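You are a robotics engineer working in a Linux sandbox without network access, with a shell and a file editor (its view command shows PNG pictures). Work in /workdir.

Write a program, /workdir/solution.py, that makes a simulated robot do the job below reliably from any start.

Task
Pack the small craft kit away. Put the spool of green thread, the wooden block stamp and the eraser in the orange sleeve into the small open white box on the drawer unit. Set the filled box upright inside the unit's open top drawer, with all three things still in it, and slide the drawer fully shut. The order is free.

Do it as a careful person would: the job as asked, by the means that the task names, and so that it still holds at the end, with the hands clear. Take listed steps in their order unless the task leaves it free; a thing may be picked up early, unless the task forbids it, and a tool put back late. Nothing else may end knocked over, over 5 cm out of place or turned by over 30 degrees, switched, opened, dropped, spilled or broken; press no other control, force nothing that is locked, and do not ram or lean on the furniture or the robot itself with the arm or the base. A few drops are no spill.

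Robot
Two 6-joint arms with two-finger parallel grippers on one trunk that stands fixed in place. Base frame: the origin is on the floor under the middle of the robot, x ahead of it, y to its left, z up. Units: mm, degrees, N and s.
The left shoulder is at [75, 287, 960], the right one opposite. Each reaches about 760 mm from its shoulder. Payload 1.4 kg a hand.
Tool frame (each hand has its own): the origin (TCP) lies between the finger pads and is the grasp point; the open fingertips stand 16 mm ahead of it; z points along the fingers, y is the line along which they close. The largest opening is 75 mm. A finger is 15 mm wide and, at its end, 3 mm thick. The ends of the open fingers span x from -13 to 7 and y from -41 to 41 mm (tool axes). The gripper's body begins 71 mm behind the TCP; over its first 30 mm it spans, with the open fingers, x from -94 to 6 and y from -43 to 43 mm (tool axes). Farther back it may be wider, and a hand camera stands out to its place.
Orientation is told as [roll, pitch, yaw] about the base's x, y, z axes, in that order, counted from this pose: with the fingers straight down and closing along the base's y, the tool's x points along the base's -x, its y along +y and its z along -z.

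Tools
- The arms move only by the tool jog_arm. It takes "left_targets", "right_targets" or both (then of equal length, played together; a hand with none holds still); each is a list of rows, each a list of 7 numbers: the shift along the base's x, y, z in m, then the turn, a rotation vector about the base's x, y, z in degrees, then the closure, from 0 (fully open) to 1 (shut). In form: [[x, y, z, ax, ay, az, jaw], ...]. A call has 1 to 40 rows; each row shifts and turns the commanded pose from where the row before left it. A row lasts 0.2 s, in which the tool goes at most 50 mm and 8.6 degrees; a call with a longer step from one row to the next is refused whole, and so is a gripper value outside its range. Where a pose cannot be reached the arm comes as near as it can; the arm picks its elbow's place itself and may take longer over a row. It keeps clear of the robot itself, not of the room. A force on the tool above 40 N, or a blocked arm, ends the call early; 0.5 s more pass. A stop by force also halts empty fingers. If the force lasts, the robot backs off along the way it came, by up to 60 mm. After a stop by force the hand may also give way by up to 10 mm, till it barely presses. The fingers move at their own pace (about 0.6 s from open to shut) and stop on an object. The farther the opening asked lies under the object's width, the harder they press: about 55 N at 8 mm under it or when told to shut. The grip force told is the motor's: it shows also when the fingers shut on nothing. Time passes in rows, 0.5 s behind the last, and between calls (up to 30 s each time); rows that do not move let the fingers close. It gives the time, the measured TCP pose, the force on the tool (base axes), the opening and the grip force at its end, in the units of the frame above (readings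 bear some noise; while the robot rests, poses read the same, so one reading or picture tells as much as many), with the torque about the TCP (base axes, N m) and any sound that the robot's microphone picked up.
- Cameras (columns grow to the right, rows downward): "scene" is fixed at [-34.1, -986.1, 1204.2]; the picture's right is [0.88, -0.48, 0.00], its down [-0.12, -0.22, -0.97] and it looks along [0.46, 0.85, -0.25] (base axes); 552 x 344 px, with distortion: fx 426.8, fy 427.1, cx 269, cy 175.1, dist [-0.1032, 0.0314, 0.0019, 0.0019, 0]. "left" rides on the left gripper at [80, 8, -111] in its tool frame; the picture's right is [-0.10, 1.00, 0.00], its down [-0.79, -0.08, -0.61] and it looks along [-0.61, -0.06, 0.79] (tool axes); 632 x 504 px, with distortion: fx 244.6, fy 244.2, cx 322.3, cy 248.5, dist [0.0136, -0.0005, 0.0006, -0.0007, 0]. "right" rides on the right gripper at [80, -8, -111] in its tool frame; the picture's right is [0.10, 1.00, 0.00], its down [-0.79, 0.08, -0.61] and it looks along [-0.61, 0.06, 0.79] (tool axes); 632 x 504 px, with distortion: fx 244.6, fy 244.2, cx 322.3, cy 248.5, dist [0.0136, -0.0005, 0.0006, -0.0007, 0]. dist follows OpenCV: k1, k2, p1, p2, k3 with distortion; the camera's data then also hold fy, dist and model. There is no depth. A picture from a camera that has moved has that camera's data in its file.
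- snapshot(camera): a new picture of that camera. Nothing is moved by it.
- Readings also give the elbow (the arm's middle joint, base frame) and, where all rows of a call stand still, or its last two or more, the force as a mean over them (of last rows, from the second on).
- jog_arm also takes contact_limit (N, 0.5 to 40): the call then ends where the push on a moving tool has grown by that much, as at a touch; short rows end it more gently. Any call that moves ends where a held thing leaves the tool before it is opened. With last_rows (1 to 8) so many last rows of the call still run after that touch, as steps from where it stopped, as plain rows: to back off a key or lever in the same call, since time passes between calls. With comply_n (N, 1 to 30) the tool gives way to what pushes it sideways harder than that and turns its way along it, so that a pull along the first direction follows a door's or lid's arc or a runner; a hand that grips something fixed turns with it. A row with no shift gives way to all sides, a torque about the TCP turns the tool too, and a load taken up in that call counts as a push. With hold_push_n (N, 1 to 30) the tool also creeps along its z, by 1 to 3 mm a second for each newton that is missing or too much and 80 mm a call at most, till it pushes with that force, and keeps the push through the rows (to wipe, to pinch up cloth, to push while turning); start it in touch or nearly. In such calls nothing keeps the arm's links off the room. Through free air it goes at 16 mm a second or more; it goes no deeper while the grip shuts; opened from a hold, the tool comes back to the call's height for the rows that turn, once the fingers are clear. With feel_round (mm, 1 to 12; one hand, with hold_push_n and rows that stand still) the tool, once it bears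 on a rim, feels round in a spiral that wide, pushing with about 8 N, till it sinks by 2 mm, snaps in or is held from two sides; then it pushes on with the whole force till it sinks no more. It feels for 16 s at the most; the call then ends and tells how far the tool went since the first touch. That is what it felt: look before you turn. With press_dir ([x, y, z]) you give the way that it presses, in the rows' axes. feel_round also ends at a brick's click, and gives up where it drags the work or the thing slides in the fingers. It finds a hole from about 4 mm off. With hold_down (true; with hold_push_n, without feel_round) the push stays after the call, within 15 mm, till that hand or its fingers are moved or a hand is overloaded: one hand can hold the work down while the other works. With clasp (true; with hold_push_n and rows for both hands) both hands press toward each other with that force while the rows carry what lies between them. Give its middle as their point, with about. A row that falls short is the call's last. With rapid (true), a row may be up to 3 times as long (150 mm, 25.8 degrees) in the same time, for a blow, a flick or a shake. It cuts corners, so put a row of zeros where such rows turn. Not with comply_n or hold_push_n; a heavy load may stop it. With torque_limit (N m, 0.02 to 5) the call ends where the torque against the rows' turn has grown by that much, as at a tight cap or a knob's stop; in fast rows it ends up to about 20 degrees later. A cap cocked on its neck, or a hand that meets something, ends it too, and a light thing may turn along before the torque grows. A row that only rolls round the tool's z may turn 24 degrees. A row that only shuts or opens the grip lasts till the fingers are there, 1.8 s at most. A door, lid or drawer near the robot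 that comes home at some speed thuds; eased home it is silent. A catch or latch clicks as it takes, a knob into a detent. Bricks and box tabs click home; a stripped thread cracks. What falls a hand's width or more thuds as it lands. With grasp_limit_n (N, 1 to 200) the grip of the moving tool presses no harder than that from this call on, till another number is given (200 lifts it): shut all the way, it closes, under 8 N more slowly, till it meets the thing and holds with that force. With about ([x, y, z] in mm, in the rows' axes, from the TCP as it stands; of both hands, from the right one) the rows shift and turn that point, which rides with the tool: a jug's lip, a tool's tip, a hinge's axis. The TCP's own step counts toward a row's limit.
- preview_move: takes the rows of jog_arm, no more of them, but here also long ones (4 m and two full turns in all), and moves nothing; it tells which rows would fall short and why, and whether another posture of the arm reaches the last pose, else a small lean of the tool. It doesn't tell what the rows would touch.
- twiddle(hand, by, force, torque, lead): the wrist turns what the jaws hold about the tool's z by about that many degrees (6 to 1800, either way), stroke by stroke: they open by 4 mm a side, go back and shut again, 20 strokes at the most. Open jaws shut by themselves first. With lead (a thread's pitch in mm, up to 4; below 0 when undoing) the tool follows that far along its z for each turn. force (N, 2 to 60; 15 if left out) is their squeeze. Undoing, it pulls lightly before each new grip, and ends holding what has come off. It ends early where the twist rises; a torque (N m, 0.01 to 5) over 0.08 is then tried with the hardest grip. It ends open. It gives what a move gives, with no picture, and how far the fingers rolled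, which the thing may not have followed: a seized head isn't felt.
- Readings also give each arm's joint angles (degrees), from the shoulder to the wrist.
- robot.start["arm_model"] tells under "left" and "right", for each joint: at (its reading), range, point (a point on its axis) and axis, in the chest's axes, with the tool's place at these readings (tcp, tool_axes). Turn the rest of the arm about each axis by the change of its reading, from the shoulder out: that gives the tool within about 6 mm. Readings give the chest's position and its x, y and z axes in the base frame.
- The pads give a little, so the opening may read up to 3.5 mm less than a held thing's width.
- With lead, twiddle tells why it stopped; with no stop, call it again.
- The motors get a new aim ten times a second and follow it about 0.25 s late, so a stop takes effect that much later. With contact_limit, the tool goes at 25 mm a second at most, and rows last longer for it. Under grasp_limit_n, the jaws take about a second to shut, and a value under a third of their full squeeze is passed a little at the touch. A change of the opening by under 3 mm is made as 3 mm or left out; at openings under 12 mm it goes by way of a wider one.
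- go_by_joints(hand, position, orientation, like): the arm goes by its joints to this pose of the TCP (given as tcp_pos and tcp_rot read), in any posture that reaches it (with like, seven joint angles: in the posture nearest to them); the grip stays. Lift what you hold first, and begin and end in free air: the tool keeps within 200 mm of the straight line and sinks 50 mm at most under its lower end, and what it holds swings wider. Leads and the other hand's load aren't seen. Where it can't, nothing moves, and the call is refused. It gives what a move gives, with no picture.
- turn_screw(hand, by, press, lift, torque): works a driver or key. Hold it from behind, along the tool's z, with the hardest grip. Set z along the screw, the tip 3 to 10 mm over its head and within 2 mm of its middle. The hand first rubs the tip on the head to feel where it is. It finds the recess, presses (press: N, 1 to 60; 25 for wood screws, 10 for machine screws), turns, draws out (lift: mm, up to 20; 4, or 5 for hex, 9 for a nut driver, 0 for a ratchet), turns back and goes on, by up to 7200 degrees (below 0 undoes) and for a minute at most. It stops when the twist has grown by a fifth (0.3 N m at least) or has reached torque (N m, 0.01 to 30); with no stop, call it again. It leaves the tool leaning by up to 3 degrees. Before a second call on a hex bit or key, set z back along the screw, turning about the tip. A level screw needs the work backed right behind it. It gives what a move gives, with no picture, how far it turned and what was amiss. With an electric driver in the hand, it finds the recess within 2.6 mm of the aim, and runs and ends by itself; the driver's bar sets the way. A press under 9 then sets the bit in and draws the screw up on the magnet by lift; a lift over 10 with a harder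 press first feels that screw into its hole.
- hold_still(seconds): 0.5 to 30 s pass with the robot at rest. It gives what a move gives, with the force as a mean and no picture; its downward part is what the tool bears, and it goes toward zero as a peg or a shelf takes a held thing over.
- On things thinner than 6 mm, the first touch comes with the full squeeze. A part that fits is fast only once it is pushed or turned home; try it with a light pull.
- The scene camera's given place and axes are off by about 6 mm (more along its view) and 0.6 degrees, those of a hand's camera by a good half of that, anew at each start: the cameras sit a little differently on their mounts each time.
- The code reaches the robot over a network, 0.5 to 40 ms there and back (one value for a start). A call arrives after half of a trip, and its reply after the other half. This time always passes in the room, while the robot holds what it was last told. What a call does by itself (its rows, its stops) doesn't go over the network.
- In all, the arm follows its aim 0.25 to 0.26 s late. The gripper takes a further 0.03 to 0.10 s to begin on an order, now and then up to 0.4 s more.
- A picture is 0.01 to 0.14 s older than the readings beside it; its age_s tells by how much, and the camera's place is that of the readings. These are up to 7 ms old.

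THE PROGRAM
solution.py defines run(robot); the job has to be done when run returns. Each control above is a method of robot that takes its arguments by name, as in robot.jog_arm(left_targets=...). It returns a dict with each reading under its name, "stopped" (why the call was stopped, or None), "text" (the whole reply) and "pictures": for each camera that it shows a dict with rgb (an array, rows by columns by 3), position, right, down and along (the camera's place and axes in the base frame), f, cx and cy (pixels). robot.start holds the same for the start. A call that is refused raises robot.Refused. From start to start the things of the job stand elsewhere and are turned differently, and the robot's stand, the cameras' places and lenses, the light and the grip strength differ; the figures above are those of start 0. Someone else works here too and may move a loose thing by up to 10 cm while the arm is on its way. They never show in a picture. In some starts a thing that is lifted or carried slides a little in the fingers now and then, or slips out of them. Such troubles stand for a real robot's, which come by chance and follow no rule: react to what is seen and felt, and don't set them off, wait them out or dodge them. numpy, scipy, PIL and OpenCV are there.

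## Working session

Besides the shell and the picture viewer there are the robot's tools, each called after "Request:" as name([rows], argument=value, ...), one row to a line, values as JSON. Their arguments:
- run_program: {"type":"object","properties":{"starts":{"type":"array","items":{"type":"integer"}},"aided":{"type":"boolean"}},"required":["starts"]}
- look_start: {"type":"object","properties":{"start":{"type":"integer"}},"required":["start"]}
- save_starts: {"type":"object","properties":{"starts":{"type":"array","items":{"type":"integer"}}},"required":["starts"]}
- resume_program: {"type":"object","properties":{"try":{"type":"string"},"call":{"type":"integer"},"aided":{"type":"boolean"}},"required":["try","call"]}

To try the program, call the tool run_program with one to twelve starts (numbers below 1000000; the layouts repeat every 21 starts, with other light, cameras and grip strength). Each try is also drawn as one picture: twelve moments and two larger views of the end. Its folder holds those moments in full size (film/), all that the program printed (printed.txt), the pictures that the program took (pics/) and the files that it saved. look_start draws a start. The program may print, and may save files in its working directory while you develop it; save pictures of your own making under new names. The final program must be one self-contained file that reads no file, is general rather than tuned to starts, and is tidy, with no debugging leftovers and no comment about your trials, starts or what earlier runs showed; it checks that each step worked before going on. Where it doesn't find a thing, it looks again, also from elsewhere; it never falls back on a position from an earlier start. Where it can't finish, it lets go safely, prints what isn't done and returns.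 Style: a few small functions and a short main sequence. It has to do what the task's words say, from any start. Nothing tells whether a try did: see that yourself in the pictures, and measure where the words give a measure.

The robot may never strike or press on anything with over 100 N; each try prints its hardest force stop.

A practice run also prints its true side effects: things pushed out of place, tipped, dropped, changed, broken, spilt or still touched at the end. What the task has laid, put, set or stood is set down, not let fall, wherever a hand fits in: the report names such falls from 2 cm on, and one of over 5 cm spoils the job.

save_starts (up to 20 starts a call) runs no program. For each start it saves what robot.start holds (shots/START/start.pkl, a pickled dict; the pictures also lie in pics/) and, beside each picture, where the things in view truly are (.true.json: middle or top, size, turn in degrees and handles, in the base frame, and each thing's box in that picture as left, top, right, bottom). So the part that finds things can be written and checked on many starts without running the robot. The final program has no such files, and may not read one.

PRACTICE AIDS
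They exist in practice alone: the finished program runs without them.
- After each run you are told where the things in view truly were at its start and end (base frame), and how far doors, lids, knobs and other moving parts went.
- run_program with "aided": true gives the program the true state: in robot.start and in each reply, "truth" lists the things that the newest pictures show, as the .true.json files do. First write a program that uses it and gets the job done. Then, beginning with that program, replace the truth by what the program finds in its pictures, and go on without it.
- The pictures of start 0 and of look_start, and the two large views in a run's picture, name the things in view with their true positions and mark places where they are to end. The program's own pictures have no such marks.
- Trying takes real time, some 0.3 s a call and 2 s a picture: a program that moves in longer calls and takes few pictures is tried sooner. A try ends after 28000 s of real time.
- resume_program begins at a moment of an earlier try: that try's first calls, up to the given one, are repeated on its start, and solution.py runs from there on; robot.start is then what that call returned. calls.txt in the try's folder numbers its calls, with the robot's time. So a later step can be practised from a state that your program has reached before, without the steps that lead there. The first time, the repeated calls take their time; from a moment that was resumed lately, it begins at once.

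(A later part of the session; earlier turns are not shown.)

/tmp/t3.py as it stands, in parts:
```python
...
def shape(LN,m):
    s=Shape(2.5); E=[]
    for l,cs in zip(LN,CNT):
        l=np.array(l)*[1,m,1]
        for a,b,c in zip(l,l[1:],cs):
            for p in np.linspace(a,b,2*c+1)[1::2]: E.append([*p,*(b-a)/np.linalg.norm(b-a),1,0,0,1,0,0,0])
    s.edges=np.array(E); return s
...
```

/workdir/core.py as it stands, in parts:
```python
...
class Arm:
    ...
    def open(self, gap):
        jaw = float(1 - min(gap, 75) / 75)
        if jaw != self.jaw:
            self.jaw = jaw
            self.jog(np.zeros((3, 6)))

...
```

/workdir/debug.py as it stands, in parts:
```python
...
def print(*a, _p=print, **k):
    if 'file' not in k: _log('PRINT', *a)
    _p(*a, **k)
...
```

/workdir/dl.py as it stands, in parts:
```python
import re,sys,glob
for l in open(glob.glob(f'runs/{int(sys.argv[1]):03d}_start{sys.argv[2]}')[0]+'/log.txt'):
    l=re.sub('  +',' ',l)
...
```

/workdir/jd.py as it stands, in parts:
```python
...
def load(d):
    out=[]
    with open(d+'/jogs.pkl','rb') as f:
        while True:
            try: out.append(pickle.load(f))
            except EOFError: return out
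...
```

Request:
run_program(starts=[412,413,414,415,416,417,418,419,420,421])

```text
start 412: the program ran to its end; ended at 683 s after 389 calls; force stops 0; side effects: none; picture: runs/036_start412/film.png
truly, at the start (base frame, mm): thread spool middle [752.0, -222.0, 801.0], turned -177.0 degrees; storage box middle [680.0, -113.0, 802.0], turned 172.0 degrees; wood block stamp middle [599.0, -235.0, 793.0], turned 8.0 degrees; eraser middle [672.0, 55.0, 786.0], turned -121.0 degrees; top craft drawer unit drawer inside top [491.0, -80.0, 649.0], turned -90.0 degrees; top craft drawer unit drawer middle [408.0, -80.0, 680.0], slid to 240.0 (shut 0.0, open 335.0); punch plunger middle [409.0, -430.0, 800.0], slid to -0.0 (shut 0.0, open 16.0); punch lever middle [441.0, -430.0, 808.0], turned to -9.0 degrees (shut -9.0, open 2.0); circle punch middle [441.0, -430.0, 784.0], turned -90.0 degrees
truly, at the end (base frame, mm): thread spool middle [677.0, -104.0, 667.0], turned -133.0 degrees; storage box middle [660.0, -131.0, 671.0], turned 47.0 degrees; wood block stamp middle [638.0, -138.0, 669.0], turned -37.0 degrees; eraser middle [625.0, -172.0, 664.0], turned 140.0 degrees; top craft drawer unit drawer middle [648.0, -80.0, 680.0], slid to -0.0 (shut 0.0, open 335.0); punch plunger middle [409.0, -430.0, 800.0], slid to -0.0 (shut 0.0, open 16.0); punch lever middle [441.0, -430.0, 808.0], turned to -9.0 degrees (shut -9.0, open 2.0); circle punch middle [441.0, -430.0, 784.0], turned -90.0 degrees
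truly, parts that move: top craft drawer unit drawer slides from 0 (shut) to 335 (open) mm: 240 at the start, -0 to 240 on the way, -0 at the end; punch plunger slides from 0 (shut) to 16 (open) mm: -0 at the start, -0 to -0 on the way, -0 at the end; punch lever turns from -9 (shut) to 2 (open) degrees: -9 at the start, -9 to -9 on the way, -9 at the end; second craft drawer unit drawer slides from 0 (shut) to 335 (open) mm: 0 at the start, 0 to 0 on the way, 0 at the end; press roller turns from 0 (shut) to 360 (open) degrees: 0 at the start, 0 to 0 on the way, 0 at the end; stapler arm turns from 0 (shut) to 9 (open) degrees: -0 at the start, -0 to -0 on the way, -0 at the end; press crank turns from 0 (shut) to 360 (open) degrees: 0 at the start, 0 to 0 on the way, 0 at the end; embossing folder cover turns from 0 (shut) to 99 (open) degrees: -0 at the start, -0 to -0 on the way, -0 at the end
Starting afresh: the stamp lies elsewhere now
Starting afresh: something is in the right hand's way
Starting afresh: the fingers missed the spool
The kit is packed away.

start 413: the program ran to its end; ended at 243 s after 136 calls; force stops 0; side effects: none; picture: runs/036_start413/film.png
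truly, at the start (base frame, mm): thread spool middle [683.0, 355.0, 801.0], turned -54.0 degrees; storage box middle [520.0, 324.0, 802.0], turned -20.0 degrees; wood block stamp middle [548.0, 165.0, 793.0], turned 85.0 degrees; eraser middle [475.0, 478.0, 786.0], turned -69.0 degrees; top craft drawer unit drawer inside top [404.0, 220.0, 649.0], turned -45.0 degrees; top craft drawer unit drawer middle [345.0, 161.0, 680.0], slid to 240.0 (shut 0.0, open 335.0); punch plunger middle [593.0, -86.0, 800.0], slid to -0.0 (shut 0.0, open 16.0); punch lever middle [616.0, -63.0, 808.0], turned to -9.0 degrees (shut -9.0, open 2.0); circle punch middle [616.0, -63.0, 784.0], turned -45.0 degrees; orange card strip middle [753.0, -223.0, 760.0], its own corners [[725.0, -291.0, 760.0], [815.0, -184.0, 760.0], [781.0, -155.0, 760.0], [691.0, -262.0, 760.0]], 100% lying open
truly, at the end (base frame, mm): thread spool middle [580.0, 285.0, 674.0], turned -62.0 degrees; storage box middle [546.0, 300.0, 671.0], turned -29.0 degrees; wood block stamp middle [524.0, 311.0, 666.0], turned 153.0 degrees; eraser middle [528.0, 306.0, 686.0], turned -31.0 degrees; top craft drawer unit drawer inside top [573.0, 390.0, 649.0], turned -45.0 degrees; top craft drawer unit drawer middle [515.0, 331.0, 680.0], slid to -0.0 (shut 0.0, open 335.0); punch lever middle [616.0, -63.0, 808.0], turned to -9.0 degrees (shut -9.0, open 2.0); circle punch middle [616.0, -63.0, 784.0], turned -45.0 degrees; orange card strip middle [753.0, -223.0, 760.0], its own corners [[725.0, -291.0, 760.0], [815.0, -184.0, 760.0], [781.0, -155.0, 760.0], [691.0, -262.0, 760.0]], 100% lying open
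truly, parts that move: top craft drawer unit drawer slides from 0 (shut) to 335 (open) mm: 240 at the start, -0 to 240 on the way, -0 at the end; punch plunger slides from 0 (shut) to 16 (open) mm: -0 at the start, -0 to -0 on the way, -0 at the end; punch lever turns from -9 (shut) to 2 (open) degrees: -9 at the start, -9 to -9 on the way, -9 at the end; second craft drawer unit drawer slides from 0 (shut) to 335 (open) mm: 0 at the start, 0 to 0 on the way, 0 at the end; stapler arm turns from 0 (shut) to 9 (open) degrees: -0 at the start, -0 to -0 on the way, -0 at the end; press roller turns from 0 (shut) to 360 (open) degrees: 0 at the start, 0 to 0 on the way, 0 at the end; press crank turns from 0 (shut) to 360 (open) degrees: 0 at the start, 0 to 0 on the way, 0 at the end; third craft drawer unit drawer slides from 0 (shut) to 335 (open) mm: 0 at the start, 0 to 0 on the way, 0 at the end
The kit is packed away.

start 414: the program ran to its end; ended at 265 s after 140 calls; force stops 0; side effects: none; picture: runs/036_start414/film.png
truly, at the start (base frame, mm): thread spool middle [585.0, 573.0, 801.0], turned 62.0 degrees; storage box middle [366.0, 508.0, 802.0], turned 137.0 degrees; wood block stamp middle [528.0, 343.0, 793.0], turned 100.0 degrees; eraser middle [482.0, 580.0, 786.0], turned 121.0 degrees; top craft drawer unit drawer inside top [368.0, 397.0, 649.0], turned -45.0 degrees; top craft drawer unit drawer middle [310.0, 338.0, 680.0], slid to 240.0 (shut 0.0, open 335.0); orange card strip middle [718.0, -46.0, 760.0], its own corners [[690.0, -114.0, 760.0], [780.0, -7.0, 760.0], [745.0, 22.0, 760.0], [655.0, -85.0, 760.0]], 100% lying open; punch plunger middle [558.0, 91.0, 800.0], slid to -0.0 (shut 0.0, open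 16.0)
truly, at the end (base frame, mm): thread spool middle [554.0, 467.0, 674.0], turned -26.0 degrees; storage box middle [526.0, 493.0, 671.0], turned 120.0 degrees; wood block stamp middle [513.0, 515.0, 666.0], turned 121.0 degrees; eraser middle [516.0, 508.0, 686.0], turned 122.0 degrees; top craft drawer unit drawer middle [480.0, 508.0, 680.0], slid to -0.0 (shut 0.0, open 335.0); punch plunger middle [558.0, 91.0, 800.0], slid to -0.0 (shut 0.0, open 16.0); punch lever middle [580.0, 114.0, 808.0], turned to -9.0 degrees (shut -9.0, open 2.0); circle punch middle [581.0, 114.0, 784.0], turned -45.0 degrees; orange card strip middle [718.0, -46.0, 760.0], its own corners [[690.0, -114.0, 760.0], [780.0, -7.0, 760.0], [745.0, 22.0, 760.0], [655.0, -85.0, 760.0]], 100% lying open
truly, parts that move: top craft drawer unit drawer slides from 0 (shut) to 335 (open) mm: 240 at the start, -0 to 240 on the way, -0 at the end; punch plunger slides from 0 (shut) to 16 (open) mm: -0 at the start, -0 to -0 on the way, -0 at the end; punch lever turns from -9 (shut) to 2 (open) degrees: -9 at the start, -9 to -9 on the way, -9 at the end; second craft drawer unit drawer slides from 0 (shut) to 335 (open) mm: 0 at the start, 0 to 0 on the way, 0 at the end; stapler arm turns from 0 (shut) to 9 (open) degrees: -0 at the start, -0 to -0 on the way, -0 at the end; third craft drawer unit drawer slides from 0 (shut) to 335 (open) mm: 0 at the start, 0 to 0 on the way, 0 at the end; press crank turns from 0 (shut) to 360 (open) degrees: 0 at the start, 0 to 0 on the way, 0 at the end; press roller turns from 0 (shut) to 360 (open) degrees: 0 at the start, 0 to 0 on the way, 0 at the end
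The kit is packed away.

start 415: the program ran to its end; ended at 478 s after 239 calls; force stops 0; side effects: none; picture: runs/036_start415/film.png
truly, at the start (base frame, mm): thread spool middle [733.0, -36.0, 801.0], turned -72.0 degrees; storage box middle [588.0, 46.0, 802.0], turned -91.0 degrees; wood block stamp middle [626.0, -112.0, 793.0], turned -71.0 degrees; eraser middle [684.0, 82.0, 786.0], turned -100.0 degrees; top craft drawer unit drawer inside top [491.0, 20.0, 649.0], turned -90.0 degrees; top craft drawer unit drawer middle [408.0, 20.0, 680.0], slid to 240.0 (shut 0.0, open 335.0); punch plunger middle [409.0, -330.0, 800.0], slid to -0.0 (shut 0.0, open 16.0); punch lever middle [441.0, -330.0, 808.0], turned to -9.0 degrees (shut -9.0, open 2.0); circle punch middle [441.0, -330.0, 784.0], turned -90.0 degrees
truly, at the end (base frame, mm): top craft drawer unit drawer middle [648.0, 20.0, 680.0], slid to -0.0 (shut 0.0, open 335.0); punch plunger middle [409.0, -330.0, 800.0], slid to -0.0 (shut 0.0, open 16.0); punch lever middle [441.0, -330.0, 808.0], turned to -9.0 degrees (shut -9.0, open 2.0); circle punch middle [441.0, -330.0, 784.0], turned -90.0 degrees; orange card strip middle [425.0, -540.0, 760.0], its own corners [[357.0, -569.0, 760.0], [497.0, -556.0, 760.0], [493.0, -512.0, 760.0], [353.0, -524.0, 760.0]], 100% lying open; press crank middle [599.0, -485.0, 863.0], turned to 0.0 degrees (shut 0.0, open 360.0)
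truly, parts that move: top craft drawer unit drawer slides from 0 (shut) to 335 (open) mm: 240 at the start, -0 to 240 on the way, -0 at the end; punch plunger slides from 0 (shut) to 16 (open) mm: -0 at the start, -0 to -0 on the way, -0 at the end; punch lever turns from -9 (shut) to 2 (open) degrees: -9 at the start, -9 to -9 on the way, -9 at the end; press crank turns from 0 (shut) to 360 (open) degrees: 0 at the start, 0 to 0 on the way, 0 at the end; stapler arm turns from 0 (shut) to 9 (open) degrees: -0 at the start, -0 to -0 on the way, -0 at the end; press roller turns from 0 (shut) to 360 (open) degrees: 0 at the start, 0 to 0 on the way, 0 at the end; second craft drawer unit drawer slides from 0 (shut) to 335 (open) mm: 0 at the start, 0 to 0 on the way, 0 at the end; third craft drawer unit drawer slides from 0 (shut) to 335 (open) mm: 0 at the start, 0 to 0 on the way, 0 at the end
The kit is packed away.

start 416: the program ran to its end; ended at 610 s after 345 calls; force stops 0; side effects: none; picture: runs/036_start416/film.png
truly, at the start (base frame, mm): thread spool middle [724.0, -106.0, 801.0], turned 164.0 degrees; storage box middle [546.0, 56.0, 802.0], turned 149.0 degrees; wood block stamp middle [575.0, -199.0, 793.0], turned 86.0 degrees; eraser middle [664.0, 43.0, 786.0], turned 70.0 degrees; top craft drawer unit drawer inside top [441.0, -30.0, 649.0], turned -90.0 degrees; top craft drawer unit drawer middle [358.0, -30.0, 680.0], slid to 240.0 (shut 0.0, open 335.0); punch plunger middle [359.0, -380.0, 800.0], slid to -0.0 (shut 0.0, open 16.0); punch lever middle [391.0, -380.0, 808.0], turned to -9.0 degrees (shut -9.0, open 2.0); circle punch middle [391.0, -380.0, 784.0], turned -90.0 degrees
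truly, at the end (base frame, mm): thread spool middle [609.0, -33.0, 674.0], turned -88.0 degrees; storage box middle [599.0, -73.0, 671.0], turned 104.0 degrees; wood block stamp middle [583.0, -77.0, 678.0], turned -64.0 degrees; eraser middle [582.0, -76.0, 659.0], turned 105.0 degrees; top craft drawer unit drawer middle [598.0, -30.0, 680.0], slid to -0.0 (shut 0.0, open 335.0); punch plunger middle [359.0, -380.0, 800.0], slid to -0.0 (shut 0.0, open 16.0); punch lever middle [391.0, -380.0, 808.0], turned to -9.0 degrees (shut -9.0, open 2.0); circle punch middle [391.0, -380.0, 784.0], turned -90.0 degrees; press crank middle [549.0, -535.0, 863.0], turned to 0.0 degrees (shut 0.0, open 360.0); orange card strip middle [375.0, -590.0, 760.0], its own corners [[307.0, -619.0, 760.0], [447.0, -606.0, 760.0], [443.0, -562.0, 760.0], [303.0, -574.0, 760.0]], 100% lying open
truly, parts that move: top craft drawer unit drawer slides from 0 (shut) to 335 (open) mm: 240 at the start, -0 to 240 on the way, -0 at the end; punch plunger slides from 0 (shut) to 16 (open) mm: -0 at the start, -0 to -0 on the way, -0 at the end; punch lever turns from -9 (shut) to 2 (open) degrees: -9 at the start, -9 to -9 on the way, -9 at the end; press crank turns from 0 (shut) to 360 (open) degrees: 0 at the start, 0 to 0 on the way, 0 at the end; second craft drawer unit drawer slides from 0 (shut) to 335 (open) mm: 0 at the start, 0 to 0 on the way, 0 at the end; press roller turns from 0 (shut) to 360 (open) degrees: 0 at the start, 0 to 0 on the way, 0 at the end; stapler arm turns from 0 (shut) to 9 (open) degrees: -0 at the start, -0 to -0 on the way, -0 at the end; third craft drawer unit drawer slides from 0 (shut) to 335 (open) mm: 0 at the start, 0 to 0 on the way, 0 at the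 end
Starting afresh: the box lies elsewhere now
The kit is packed away.

start 417: the program ran to its end; ended at 331 s after 178 calls; force stops 0; side effects: none; picture: runs/036_start417/film.png
truly, at the start (base frame, mm): thread spool middle [666.0, -94.0, 801.0], turned -34.0 degrees; storage box middle [642.0, -5.0, 802.0], turned -2.0 degrees; wood block stamp middle [547.0, -134.0, 793.0], turned -74.0 degrees; eraser middle [568.0, 114.0, 786.0], turned 101.0 degrees; top craft drawer unit drawer inside top [441.0, -30.0, 649.0], turned -90.0 degrees; top craft drawer unit drawer middle [358.0, -30.0, 680.0], slid to 240.0 (shut 0.0, open 335.0); punch plunger middle [359.0, -380.0, 800.0], slid to -0.0 (shut 0.0, open 16.0); punch lever middle [391.0, -380.0, 808.0], turned to -9.0 degrees (shut -9.0, open 2.0); circle punch middle [391.0, -380.0, 784.0], turned -90.0 degrees
truly, at the end (base frame, mm): thread spool middle [650.0, -74.0, 674.0], turned -77.0 degrees; storage box middle [611.0, -61.0, 671.0], turned -44.0 degrees; wood block stamp middle [606.0, -70.0, 666.0], turned -58.0 degrees; eraser middle [606.0, -70.0, 686.0], turned 111.0 degrees; top craft drawer unit drawer middle [598.0, -30.0, 680.0], slid to -0.0 (shut 0.0, open 335.0); punch lever middle [391.0, -380.0, 808.0], turned to -9.0 degrees (shut -9.0, open 2.0); circle punch middle [391.0, -380.0, 784.0], turned -90.0 degrees; press crank middle [549.0, -535.0, 863.0], turned to 0.0 degrees (shut 0.0, open 360.0); orange card strip middle [375.0, -590.0, 760.0], its own corners [[307.0, -619.0, 760.0], [447.0, -606.0, 760.0], [443.0, -562.0, 760.0], [303.0, -574.0, 760.0]], 100% lying open
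truly, parts that move: top craft drawer unit drawer slides from 0 (shut) to 335 (open) mm: 240 at the start, -0 to 240 on the way, -0 at the end; punch plunger slides from 0 (shut) to 16 (open) mm: -0 at the start, -0 to -0 on the way, -0 at the end; punch lever turns from -9 (shut) to 2 (open) degrees: -9 at the start, -9 to -9 on the way, -9 at the end; press crank turns from 0 (shut) to 360 (open) degrees: 0 at the start, 0 to 0 on the way, 0 at the end; press roller turns from 0 (shut) to 360 (open) degrees: 0 at the start, 0 to 0 on the way, 0 at the end; stapler arm turns from 0 (shut) to 9 (open) degrees: -0 at the start, -0 to -0 on the way, -0 at the end
The kit is packed away.

start 418: the program ran to its end; ended at 274 s after 154 calls; force stops 0; side effects: none; picture: runs/036_start418/film.png
truly, at the start (base frame, mm): thread spool middle [662.0, 397.0, 801.0], turned 139.0 degrees; storage box middle [604.0, 526.0, 802.0], turned -52.0 degrees; wood block stamp middle [515.0, 406.0, 793.0], turned 18.0 degrees; eraser middle [434.0, 512.0, 786.0], turned -18.0 degrees; top craft drawer unit drawer inside top [439.0, 326.0, 649.0], turned -45.0 degrees; top craft drawer unit drawer middle [381.0, 267.0, 680.0], slid to 240.0 (shut 0.0, open 335.0); punch plunger middle [629.0, 21.0, 800.0], slid to -0.0 (shut 0.0, open 16.0); punch lever middle [651.0, 43.0, 808.0], turned to -9.0 degrees (shut -9.0, open 2.0)
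truly, at the end (base frame, mm): top craft drawer unit drawer middle [550.0, 437.0, 680.0], slid to 0.0 (shut 0.0, open 335.0); punch plunger middle [629.0, 21.0, 800.0], slid to -0.0 (shut 0.0, open 16.0); punch lever middle [651.0, 43.0, 808.0], turned to -9.0 degrees (shut -9.0, open 2.0); circle punch middle [651.0, 43.0, 784.0], turned -45.0 degrees
truly, parts that move: top craft drawer unit drawer slides from 0 (shut) to 335 (open) mm: 240 at the start, 0 to 240 on the way, 0 at the end; punch plunger slides from 0 (shut) to 16 (open) mm: -0 at the start, -0 to -0 on the way, -0 at the end; punch lever turns from -9 (shut) to 2 (open) degrees: -9 at the start, -9 to -9 on the way, -9 at the end; second craft drawer unit drawer slides from 0 (shut) to 335 (open) mm: 0 at the start, 0 to 0 on the way, 0 at the end; stapler arm turns from 0 (shut) to 9 (open) degrees: -0 at the start, -0 to -0 on the way, -0 at the end; press roller turns from 0 (shut) to 360 (open) degrees: 0 at the start, 0 to 0 on the way, 0 at the end; press crank turns from 0 (shut) to 360 (open) degrees: 0 at the start, 0 to 0 on the way, 0 at the end; third craft drawer unit drawer slides from 0 (shut) to 335 (open) mm: 0 at the start, 0 to 0 on the way, 0 at the end
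The kit is packed away.

start 419: the program ran to its end; ended at 384 s after 213 calls; force stops 0; side effects: none; picture: runs/036_start419/film.png
truly, at the start (base frame, mm): thread spool middle [740.0, -181.0, 801.0], turned 84.0 degrees; storage box middle [688.0, -26.0, 802.0], turned -14.0 degrees; wood block stamp middle [508.0, -142.0, 793.0], turned -79.0 degrees; eraser middle [571.0, 78.0, 786.0], turned -62.0 degrees; top craft drawer unit drawer inside top [441.0, -30.0, 649.0], turned -90.0 degrees; top craft drawer unit drawer middle [358.0, -30.0, 680.0], slid to 240.0 (shut 0.0, open 335.0); punch plunger middle [359.0, -380.0, 800.0], slid to -0.0 (shut 0.0, open 16.0); punch lever middle [391.0, -380.0, 808.0], turned to -9.0 degrees (shut -9.0, open 2.0); circle punch middle [391.0, -380.0, 784.0], turned -90.0 degrees; orange card strip middle [375.0, -590.0, 760.0], its own corners [[307.0, -619.0, 760.0], [447.0, -606.0, 760.0], [443.0, -562.0, 760.0], [303.0, -574.0, 760.0]], 100% lying open; press crank middle [549.0, -535.0, 863.0], turned to 0.0 degrees (shut 0.0, open 360.0); brown kraft card middle [385.0, -715.0, 760.0], its own corners [[308.0, -764.0, 760.0], [456.0, -771.0, 760.0], [462.0, -667.0, 760.0], [314.0, -659.0, 760.0]], 100% lying open
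truly, at the end (base frame, mm): thread spool middle [593.0, 37.0, 674.0], turned 143.0 degrees; storage box middle [586.0, 2.0, 671.0], turned 90.0 degrees; wood block stamp middle [585.0, -29.0, 666.0], turned 93.0 degrees; eraser middle [586.0, -24.0, 686.0], turned 91.0 degrees; top craft drawer unit drawer middle [598.0, -30.0, 680.0], slid to -0.0 (shut 0.0, open 335.0); punch plunger middle [359.0, -380.0, 800.0], slid to -0.0 (shut 0.0, open 16.0); punch lever middle [391.0, -380.0, 808.0], turned to -9.0 degrees (shut -9.0, open 2.0); circle punch middle [391.0, -380.0, 784.0], turned -90.0 degrees; press crank middle [549.0, -535.0, 863.0], turned to 0.0 degrees (shut 0.0, open 360.0); orange card strip middle [375.0, -590.0, 760.0], its own corners [[307.0, -619.0, 760.0], [447.0, -606.0, 760.0], [443.0, -562.0, 760.0], [303.0, -574.0, 760.0]], 100% lying open
truly, parts that move: top craft drawer unit drawer slides from 0 (shut) to 335 (open) mm: 240 at the start, -0 to 240 on the way, -0 at the end; punch plunger slides from 0 (shut) to 16 (open) mm: -0 at the start, -0 to -0 on the way, -0 at the end; punch lever turns from -9 (shut) to 2 (open) degrees: -9 at the start, -9 to -9 on the way, -9 at the end; press crank turns from 0 (shut) to 360 (open) degrees: 0 at the start, 0 to 0 on the way, 0 at the end; stapler arm turns from 0 (shut) to 9 (open) degrees: -0 at the start, -0 to -0 on the way, -0 at the end; press roller turns from 0 (shut) to 360 (open) degrees: 0 at the start, 0 to 0 on the way, 0 at the end
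The kit is packed away.

start 420: the program ran to its end; ended at 371 s after 207 calls; force stops 0; side effects: none; picture: runs/036_start420/film.png
truly, at the start (base frame, mm): thread spool middle [699.0, -114.0, 801.0], turned -1.0 degrees; storage box middle [733.0, -1.0, 802.0], turned -165.0 degrees; wood block stamp middle [562.0, -57.0, 793.0], turned -13.0 degrees; eraser middle [708.0, 125.0, 786.0], turned -43.0 degrees; top craft drawer unit drawer inside top [491.0, -30.0, 649.0], turned -90.0 degrees; top craft drawer unit drawer middle [408.0, -30.0, 680.0], slid to 240.0 (shut 0.0, open 335.0); punch plunger middle [409.0, -380.0, 800.0], slid to -0.0 (shut 0.0, open 16.0); punch lever middle [441.0, -380.0, 808.0], turned to -9.0 degrees (shut -9.0, open 2.0); circle punch middle [441.0, -380.0, 784.0], turned -90.0 degrees
truly, at the end (base frame, mm): thread spool middle [680.0, -89.0, 674.0], turned -47.0 degrees; storage box middle [674.0, -59.0, 671.0], turned 74.0 degrees; wood block stamp middle [685.0, -34.0, 666.0], turned -106.0 degrees; eraser middle [681.0, -40.0, 686.0], turned -107.0 degrees; top craft drawer unit drawer middle [648.0, -30.0, 680.0], slid to -0.0 (shut 0.0, open 335.0); punch plunger middle [409.0, -380.0, 800.0], slid to -0.0 (shut 0.0, open 16.0); punch lever middle [441.0, -380.0, 808.0], turned to -9.0 degrees (shut -9.0, open 2.0); circle punch middle [441.0, -380.0, 784.0], turned -90.0 degrees; press crank middle [599.0, -535.0, 863.0], turned to 0.0 degrees (shut 0.0, open 360.0); orange card strip middle [425.0, -590.0, 760.0], its own corners [[357.0, -619.0, 760.0], [497.0, -606.0, 760.0], [493.0, -562.0, 760.0], [353.0, -574.0, 760.0]], 100% lying open
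truly, parts that move: top craft drawer unit drawer slides from 0 (shut) to 335 (open) mm: 240 at the start, -0 to 240 on the way, -0 at the end; punch plunger slides from 0 (shut) to 16 (open) mm: -0 at the start, -0 to -0 on the way, -0 at the end; punch lever turns from -9 (shut) to 2 (open) degrees: -9 at the start, -9 to -9 on the way, -9 at the end; press crank turns from 0 (shut) to 360 (open) degrees: 0 at the start, 0 to 0 on the way, 0 at the end; second craft drawer unit drawer slides from 0 (shut) to 335 (open) mm: 0 at the start, 0 to 0 on the way, 0 at the end; stapler arm turns from 0 (shut) to 9 (open) degrees: -0 at the start, -0 to -0 on the way, -0 at the end; press roller turns from 0 (shut) to 360 (open) degrees: 0 at the start, 0 to 0 on the way, 0 at the end; third craft drawer unit drawer slides from 0 (shut) to 335 (open) mm: 0 at the start, 0 to 0 on the way, 0 at the end
The kit is packed away.

start 421: the program ran to its end; ended at 406 s after 228 calls; force stops 0; side effects: none; picture: runs/036_start421/film.png
truly, at the start (base frame, mm): thread spool middle [684.0, -128.0, 801.0], turned 43.0 degrees; storage box middle [708.0, 14.0, 802.0], turned -7.0 degrees; wood block stamp middle [612.0, -110.0, 793.0], turned 28.0 degrees; eraser middle [696.0, 168.0, 786.0], turned 136.0 degrees; top craft drawer unit drawer inside top [541.0, 20.0, 649.0], turned -90.0 degrees; top craft drawer unit drawer middle [458.0, 20.0, 680.0], slid to 240.0 (shut 0.0, open 335.0); punch plunger middle [459.0, -330.0, 800.0], slid to -0.0 (shut 0.0, open 16.0); punch lever middle [491.0, -330.0, 808.0], turned to -9.0 degrees (shut -9.0, open 2.0); orange card strip middle [475.0, -540.0, 760.0], its own corners [[407.0, -569.0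, 760.0], [547.0, -556.0, 760.0], [543.0, -512.0, 760.0], [403.0, -524.0, 760.0]], 100% lying open; circle punch middle [491.0, -330.0, 784.0], turned -90.0 degrees; brown kraft card middle [485.0, -665.0, 760.0], its own corners [[408.0, -714.0, 760.0], [556.0, -721.0, 760.0], [562.0, -617.0, 760.0], [414.0, -609.0, 760.0]], 100% lying open; press crank middle [649.0, -485.0, 863.0], turned to 0.0 degrees (shut 0.0, open 360.0)
truly, at the end (base frame, mm): top craft drawer unit drawer middle [698.0, 20.0, 680.0], slid to -0.0 (shut 0.0, open 335.0); punch plunger middle [459.0, -330.0, 800.0], slid to -0.0 (shut 0.0, open 16.0); punch lever middle [491.0, -330.0, 808.0], turned to -9.0 degrees (shut -9.0, open 2.0); circle punch middle [491.0, -330.0, 784.0], turned -90.0 degrees; orange card strip middle [475.0, -540.0, 760.0], its own corners [[407.0, -569.0, 760.0], [547.0, -556.0, 760.0], [543.0, -512.0, 760.0], [403.0, -524.0, 760.0]], 100% lying open; press crank middle [649.0, -485.0, 863.0], turned to 0.0 degrees (shut 0.0, open 360.0)
truly, parts that move: top craft drawer unit drawer slides from 0 (shut) to 335 (open) mm: 240 at the start, 0 to 240 on the way, -0 at the end; punch plunger slides from 0 (shut) to 16 (open) mm: -0 at the start, -0 to -0 on the way, -0 at the end; punch lever turns from -9 (shut) to 2 (open) degrees: -9 at the start, -9 to -9 on the way, -9 at the end; press crank turns from 0 (shut) to 360 (open) degrees: 0 at the start, 0 to 0 on the way, 0 at the end; second craft drawer unit drawer slides from 0 (shut) to 335 (open) mm: 0 at the start, 0 to 0 on the way, 0 at the end; third craft drawer unit drawer slides from 0 (shut) to 335 (open) mm: 0 at the start, 0 to 0 on the way, 0 at the end; press roller turns from 0 (shut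) to 360 (open) degrees: 0 at the start, 0 to 0 on the way, 0 at the end; stapler arm turns from 0 (shut) to 9 (open) degrees: -0 at the start, -0 to -0 on the way, -0 at the end
The kit is packed away.
```

```bash
cd /workdir; cat > ends.py <<'E'
"""montage: the last hand picture of each try that shows the box in the drawer (3rd from the last look before the push)"""
import sys,glob,re,cv2,numpy as np,json
ims=[]
for d in sorted(glob.glob(f'runs/{int(sys.argv[1]):03d}_start*')):
    if len(sys.argv)>2 and d.split('start')[1] not in sys.argv[2:]: continue
    fs=[f for f in sorted(glob.glob(d+'/pics/*.png')) if 'scene' not in f]
    best=None
    for f in fs[::-1][:9]:
        j=json.load(open(f[:-4]+'.json'))
        im=cv2.imread(f); t=np.log(cv2.GaussianBlur(im,(0,0),1).astype(float)+10)
        g=(t[...,1]-.5*(t[...,0]+t[...,2]))>.14
        o=(t[...,2]-t[...,0]>.55)&(t[...,2]-t[...,1]>.3)
        v=-j['along'][2]
        if best is None or v>best[0]+.02: best=(v,f,im)
    im=best[2][::-1,::-1][20:420,90:540].copy()
    cv2.putText(im,d.split('start')[1]+' '+best[1].split('/')[-1][:3],(5,22),0,.7,(0,0,255),2); ims.append(im)
while len(ims)%4: ims.append(ims[0]*0)
cv2.imwrite('viz/a.png',np.vstack([np.hstack(ims[i:i+4]) for i in range(0,len(ims),4)]))
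E
python ends.py 36
```

```text
(no output)
```

View /workdir/viz/a.png

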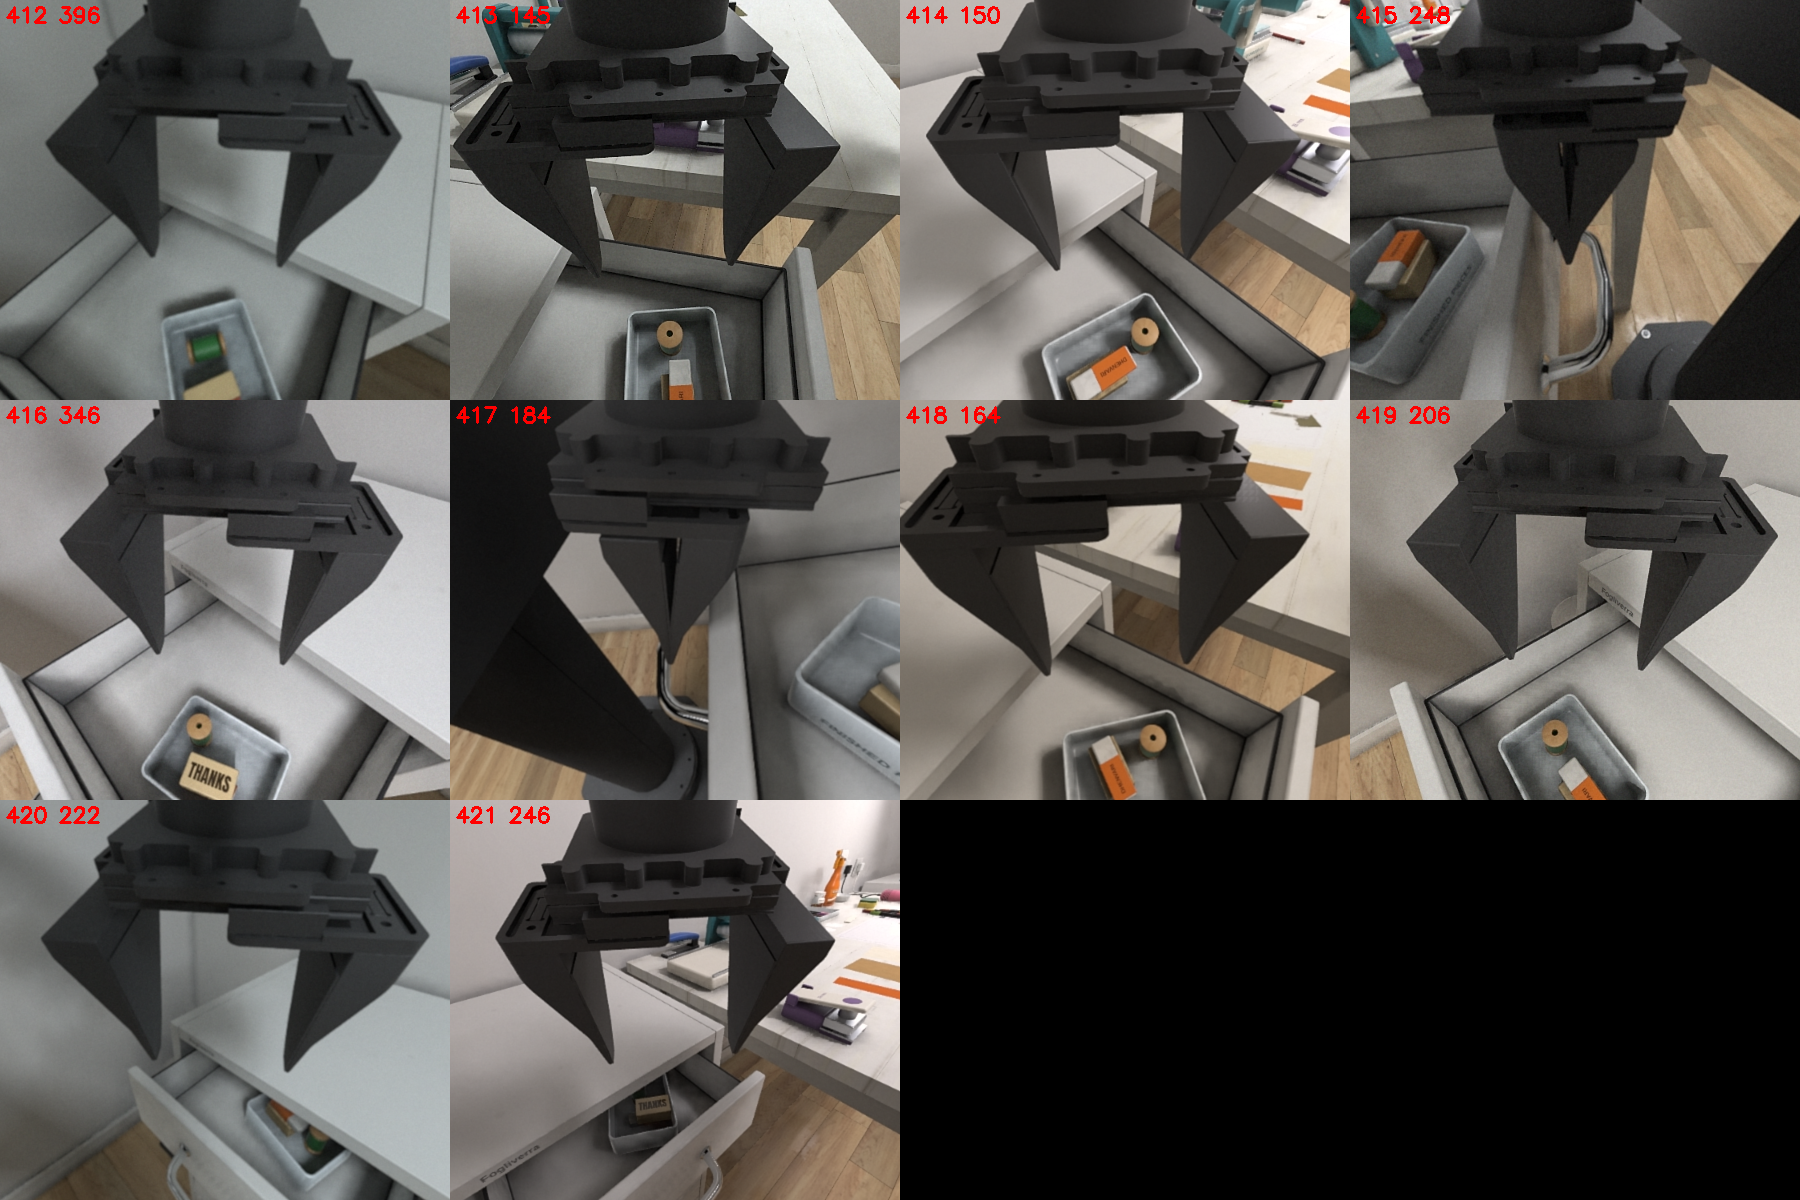

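```bash
cd /workdir; cat > pm.py <<'E'
"""python pm.py RUN START first last [step]: montage of the program's own pictures by index"""
import sys,glob,cv2,numpy as np
d=f'runs/{int(sys.argv[1]):03d}_start{sys.argv[2]}'
fs=[f for f in sorted(glob.glob(d+'/pics/*.png')) if 'scene' not in f][2:]
print(len(fs))
a,b=int(sys.argv[3]),int(sys.argv[4]); st=int(sys.argv[5]) if len(sys.argv)>5 else 1
ims=[]
for i in list(range(len(fs)))[a:b or None:st]:
    im=cv2.imread(fs[i])[::-1,::-1][124:504,66:566].copy(); cv2.putText(im,f'{i} '+fs[i].split('/')[-1][:5],(5,22),0,.7,(0,0,255),2); ims.append(im)
c=4 if len(ims)<=16 else 6
while len(ims)%c: ims.append(ims[0]*0)
im=np.vstack([np.hstack(ims[i:i+c]) for i in range(0,len(ims),c)])
cv2.imwrite(sys.argv[6] if len(sys.argv)>6 else 'viz/a.png',cv2.resize(im,None,fx=1800/im.shape[1],fy=1800/im.shape[1],interpolation=cv2.INTER_AREA))
E
python pm.py 36 421 -16 0 1 viz/a.png; python pm.py 36 412 -36 0 1 viz/b.png
```

```text
39
67
```

View /workdir/viz/a.png

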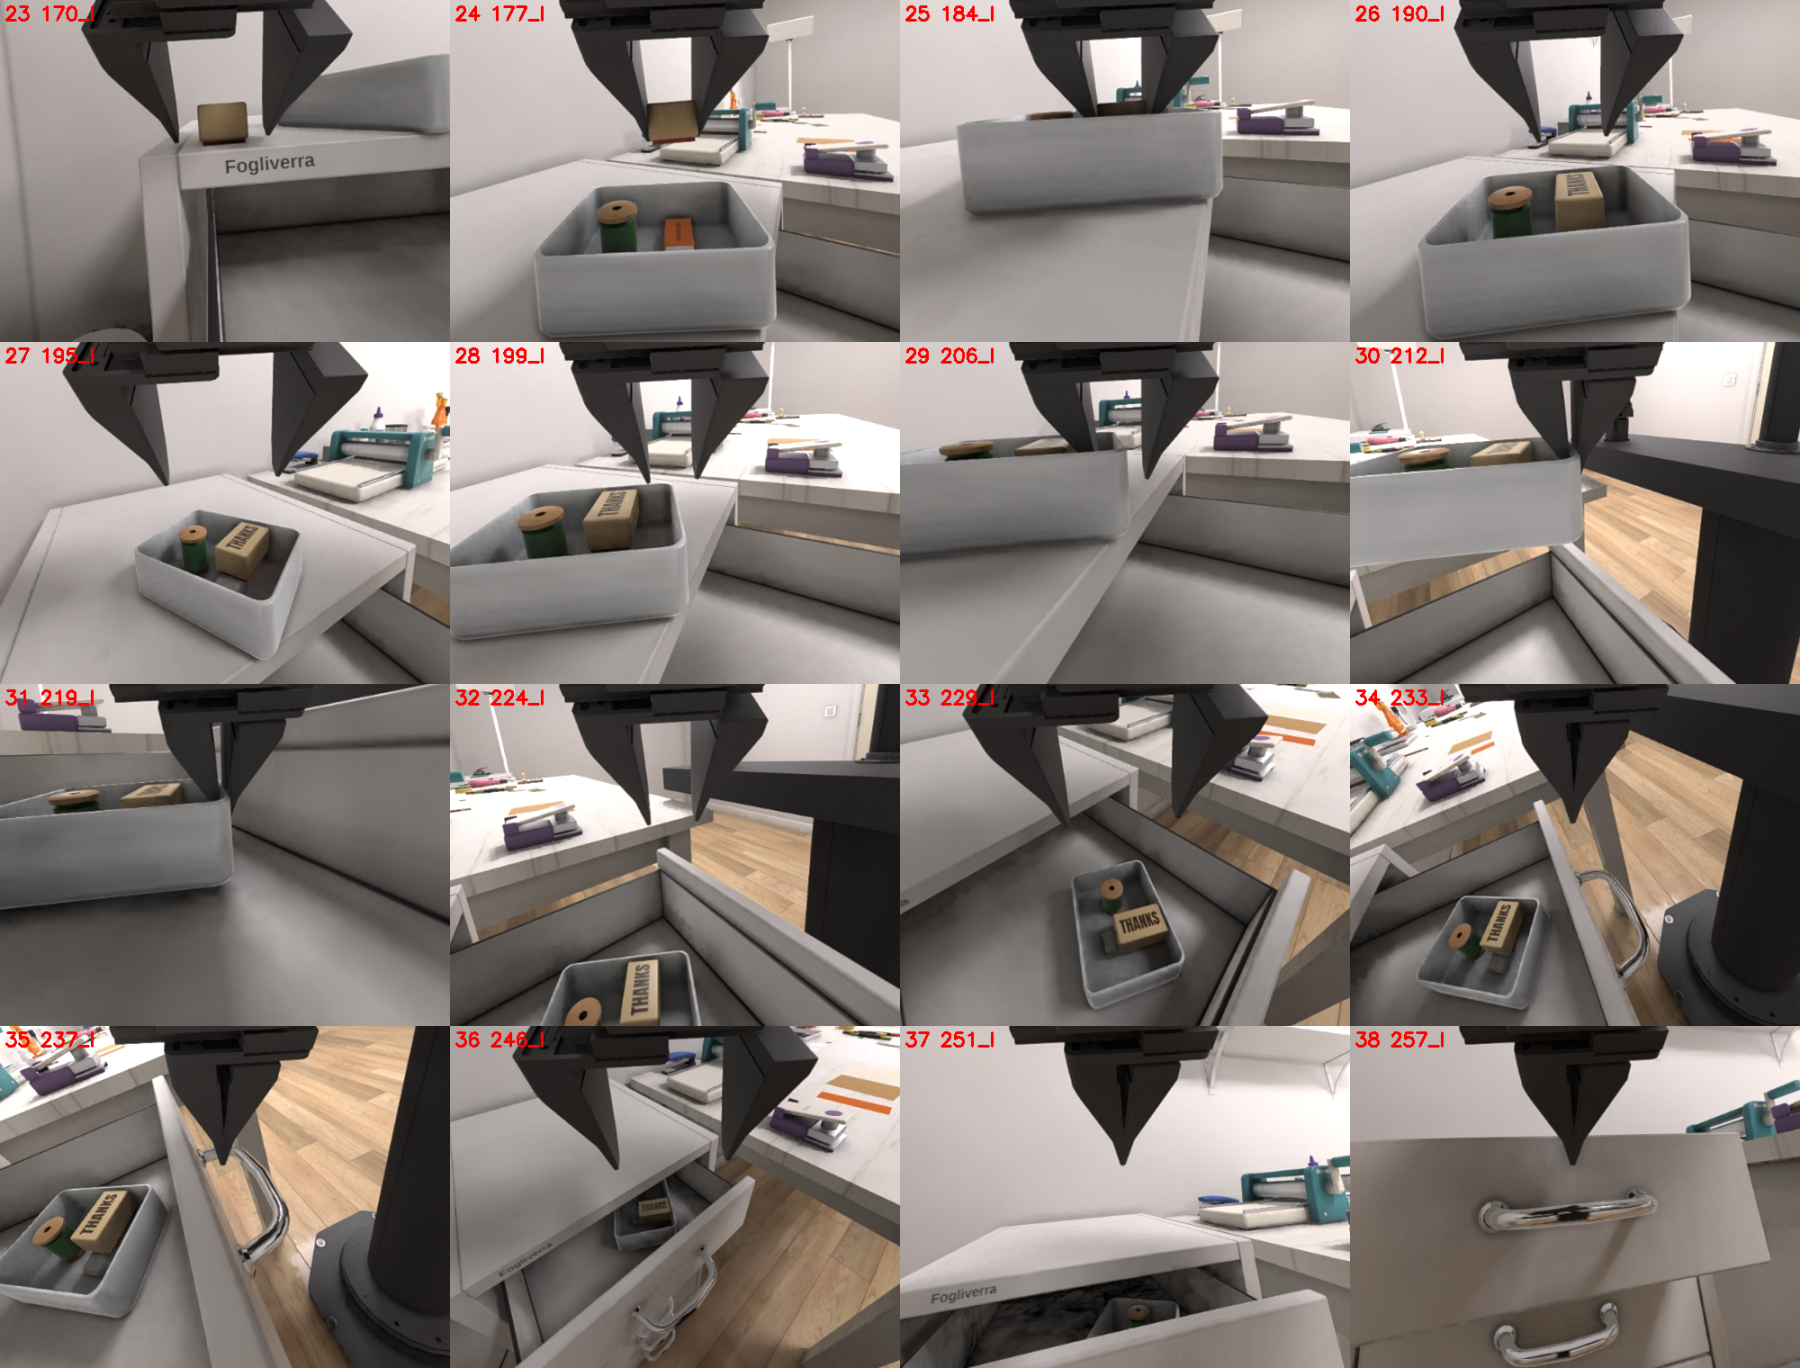

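View /workdir/viz/b.png

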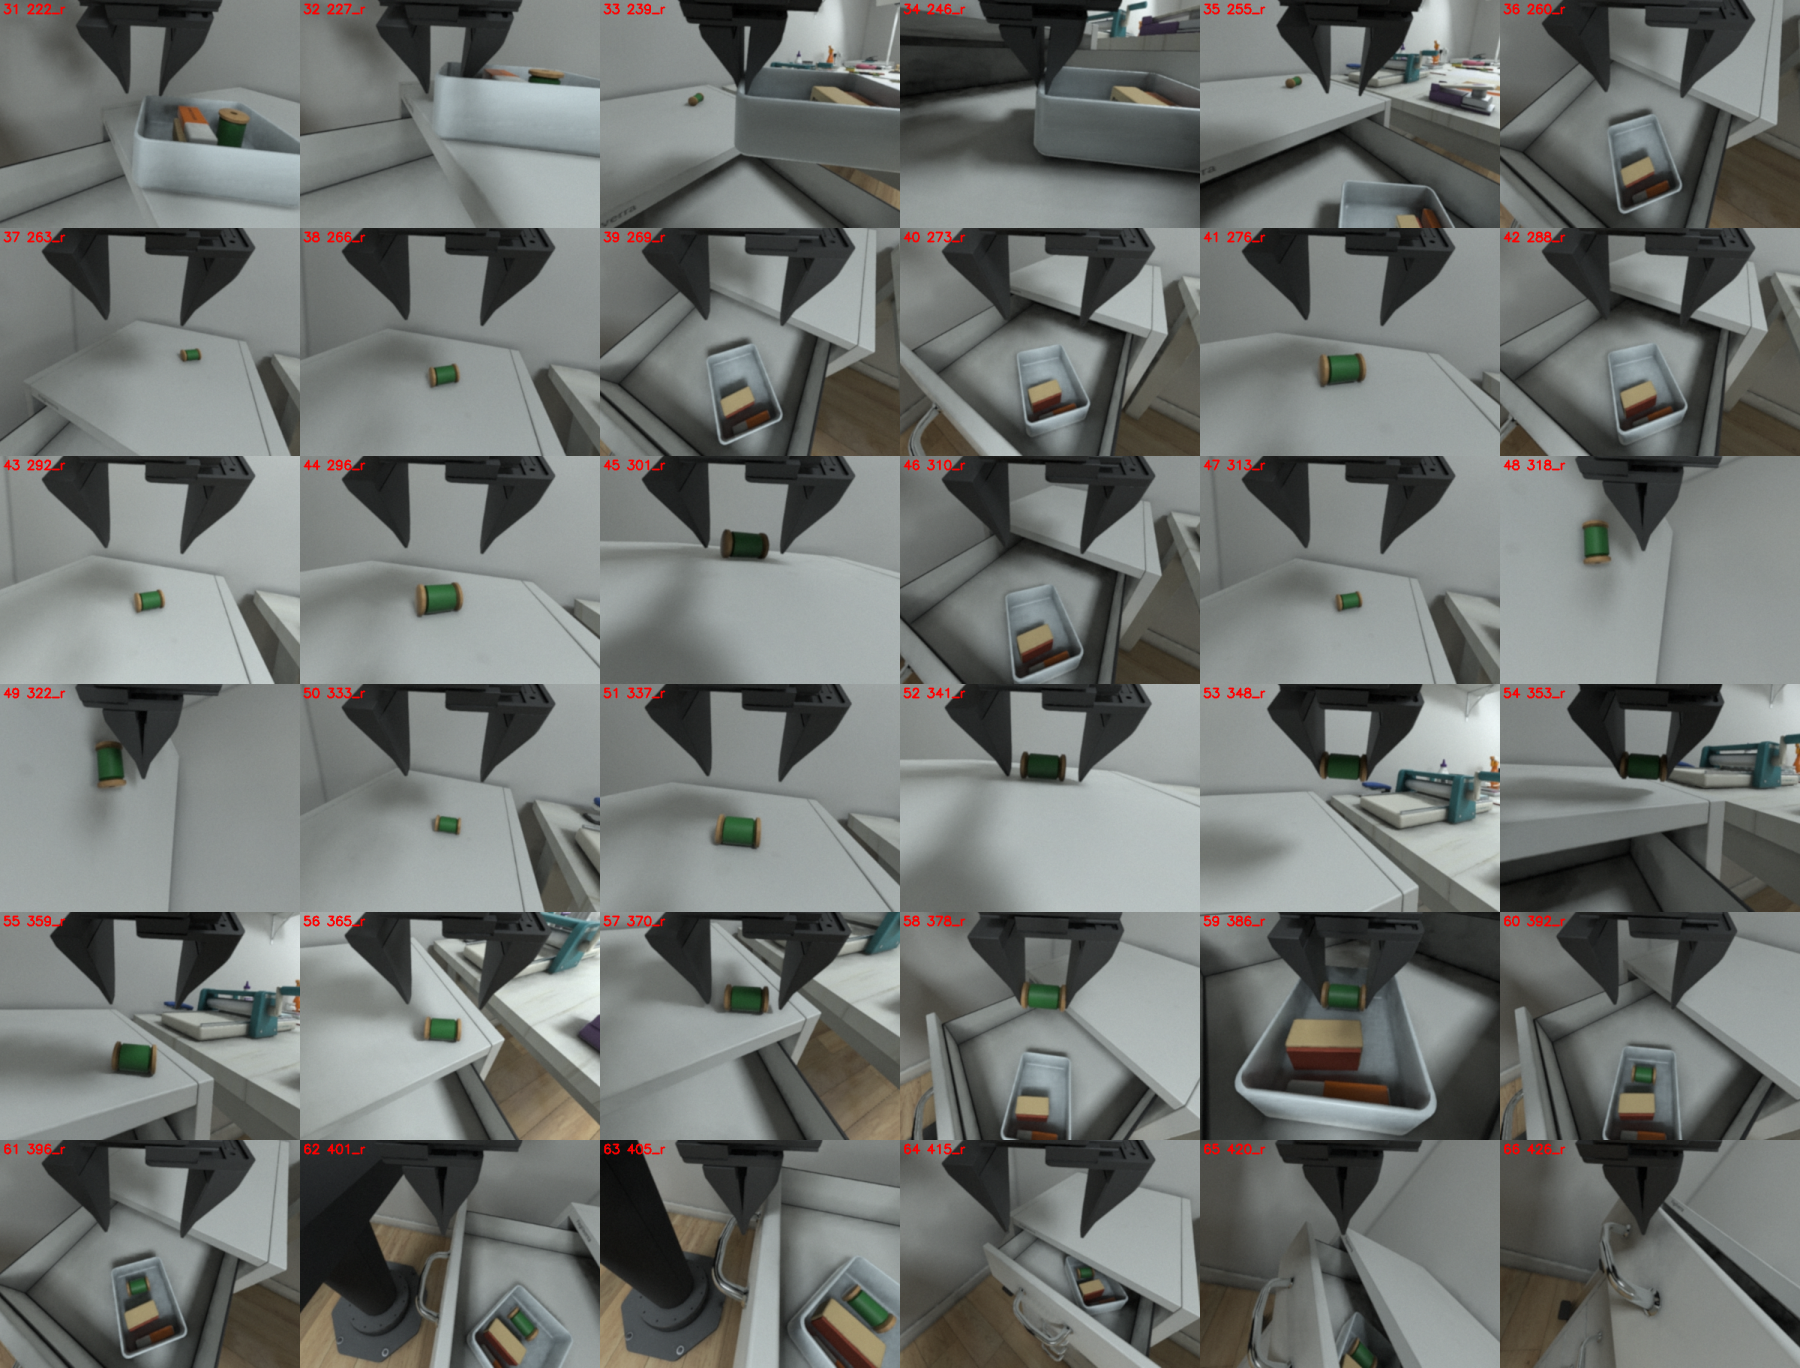

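```bash
cd /workdir; head -5 runs/036_start412/calls.txt | cut -c1-300; awk 'NR>=196 && NR<=222' runs/036_start412/calls.txt | cut -c1-330; ls runs/036_start412/film
```

```text
1 0.1 s snapshot
2 5.5 s jog_arm
3 10.1 s jog_arm
4 13.9 s jog_arm
5 14.9 s hold_still
196 316.9 s jog_arm
197 317.6 s jog_arm
198 319.0 s jog_arm
199 321.3 s jog_arm
200 322.2 s jog_arm
201 330.8 s jog_arm
202 331.6 s jog_arm
203 333.1 s jog_arm
204 334.1 s hold_still
205 334.1 s snapshot
206 337.4 s jog_arm
207 343.9 s jog_arm
208 344.7 s jog_arm
209 346.0 s jog_arm
210 346.7 s jog_arm
211 347.8 s hold_still
212 347.8 s snapshot
213 350.5 s jog_arm
214 351.5 s jog_arm
215 352.2 s jog_arm
216 352.9 s jog_arm
217 354.7 s jog_arm
218 357.7 s jog_arm
219 358.7 s hold_still
220 358.7 s snapshot
221 361.8 s jog_arm
222 368.0 s jog_arm
00_0s.png
01_23s.png
02_62s.png
03_87s.png
04_121s.png
05_159s.png
06_224s.png
07_279s.png
08_351s.png
09_443s.png
10_612s.png
11_683s.png
```

```bash
cd /workdir; python pm.py 36 412 27 35 1 viz/a.png
```

```text
67
```

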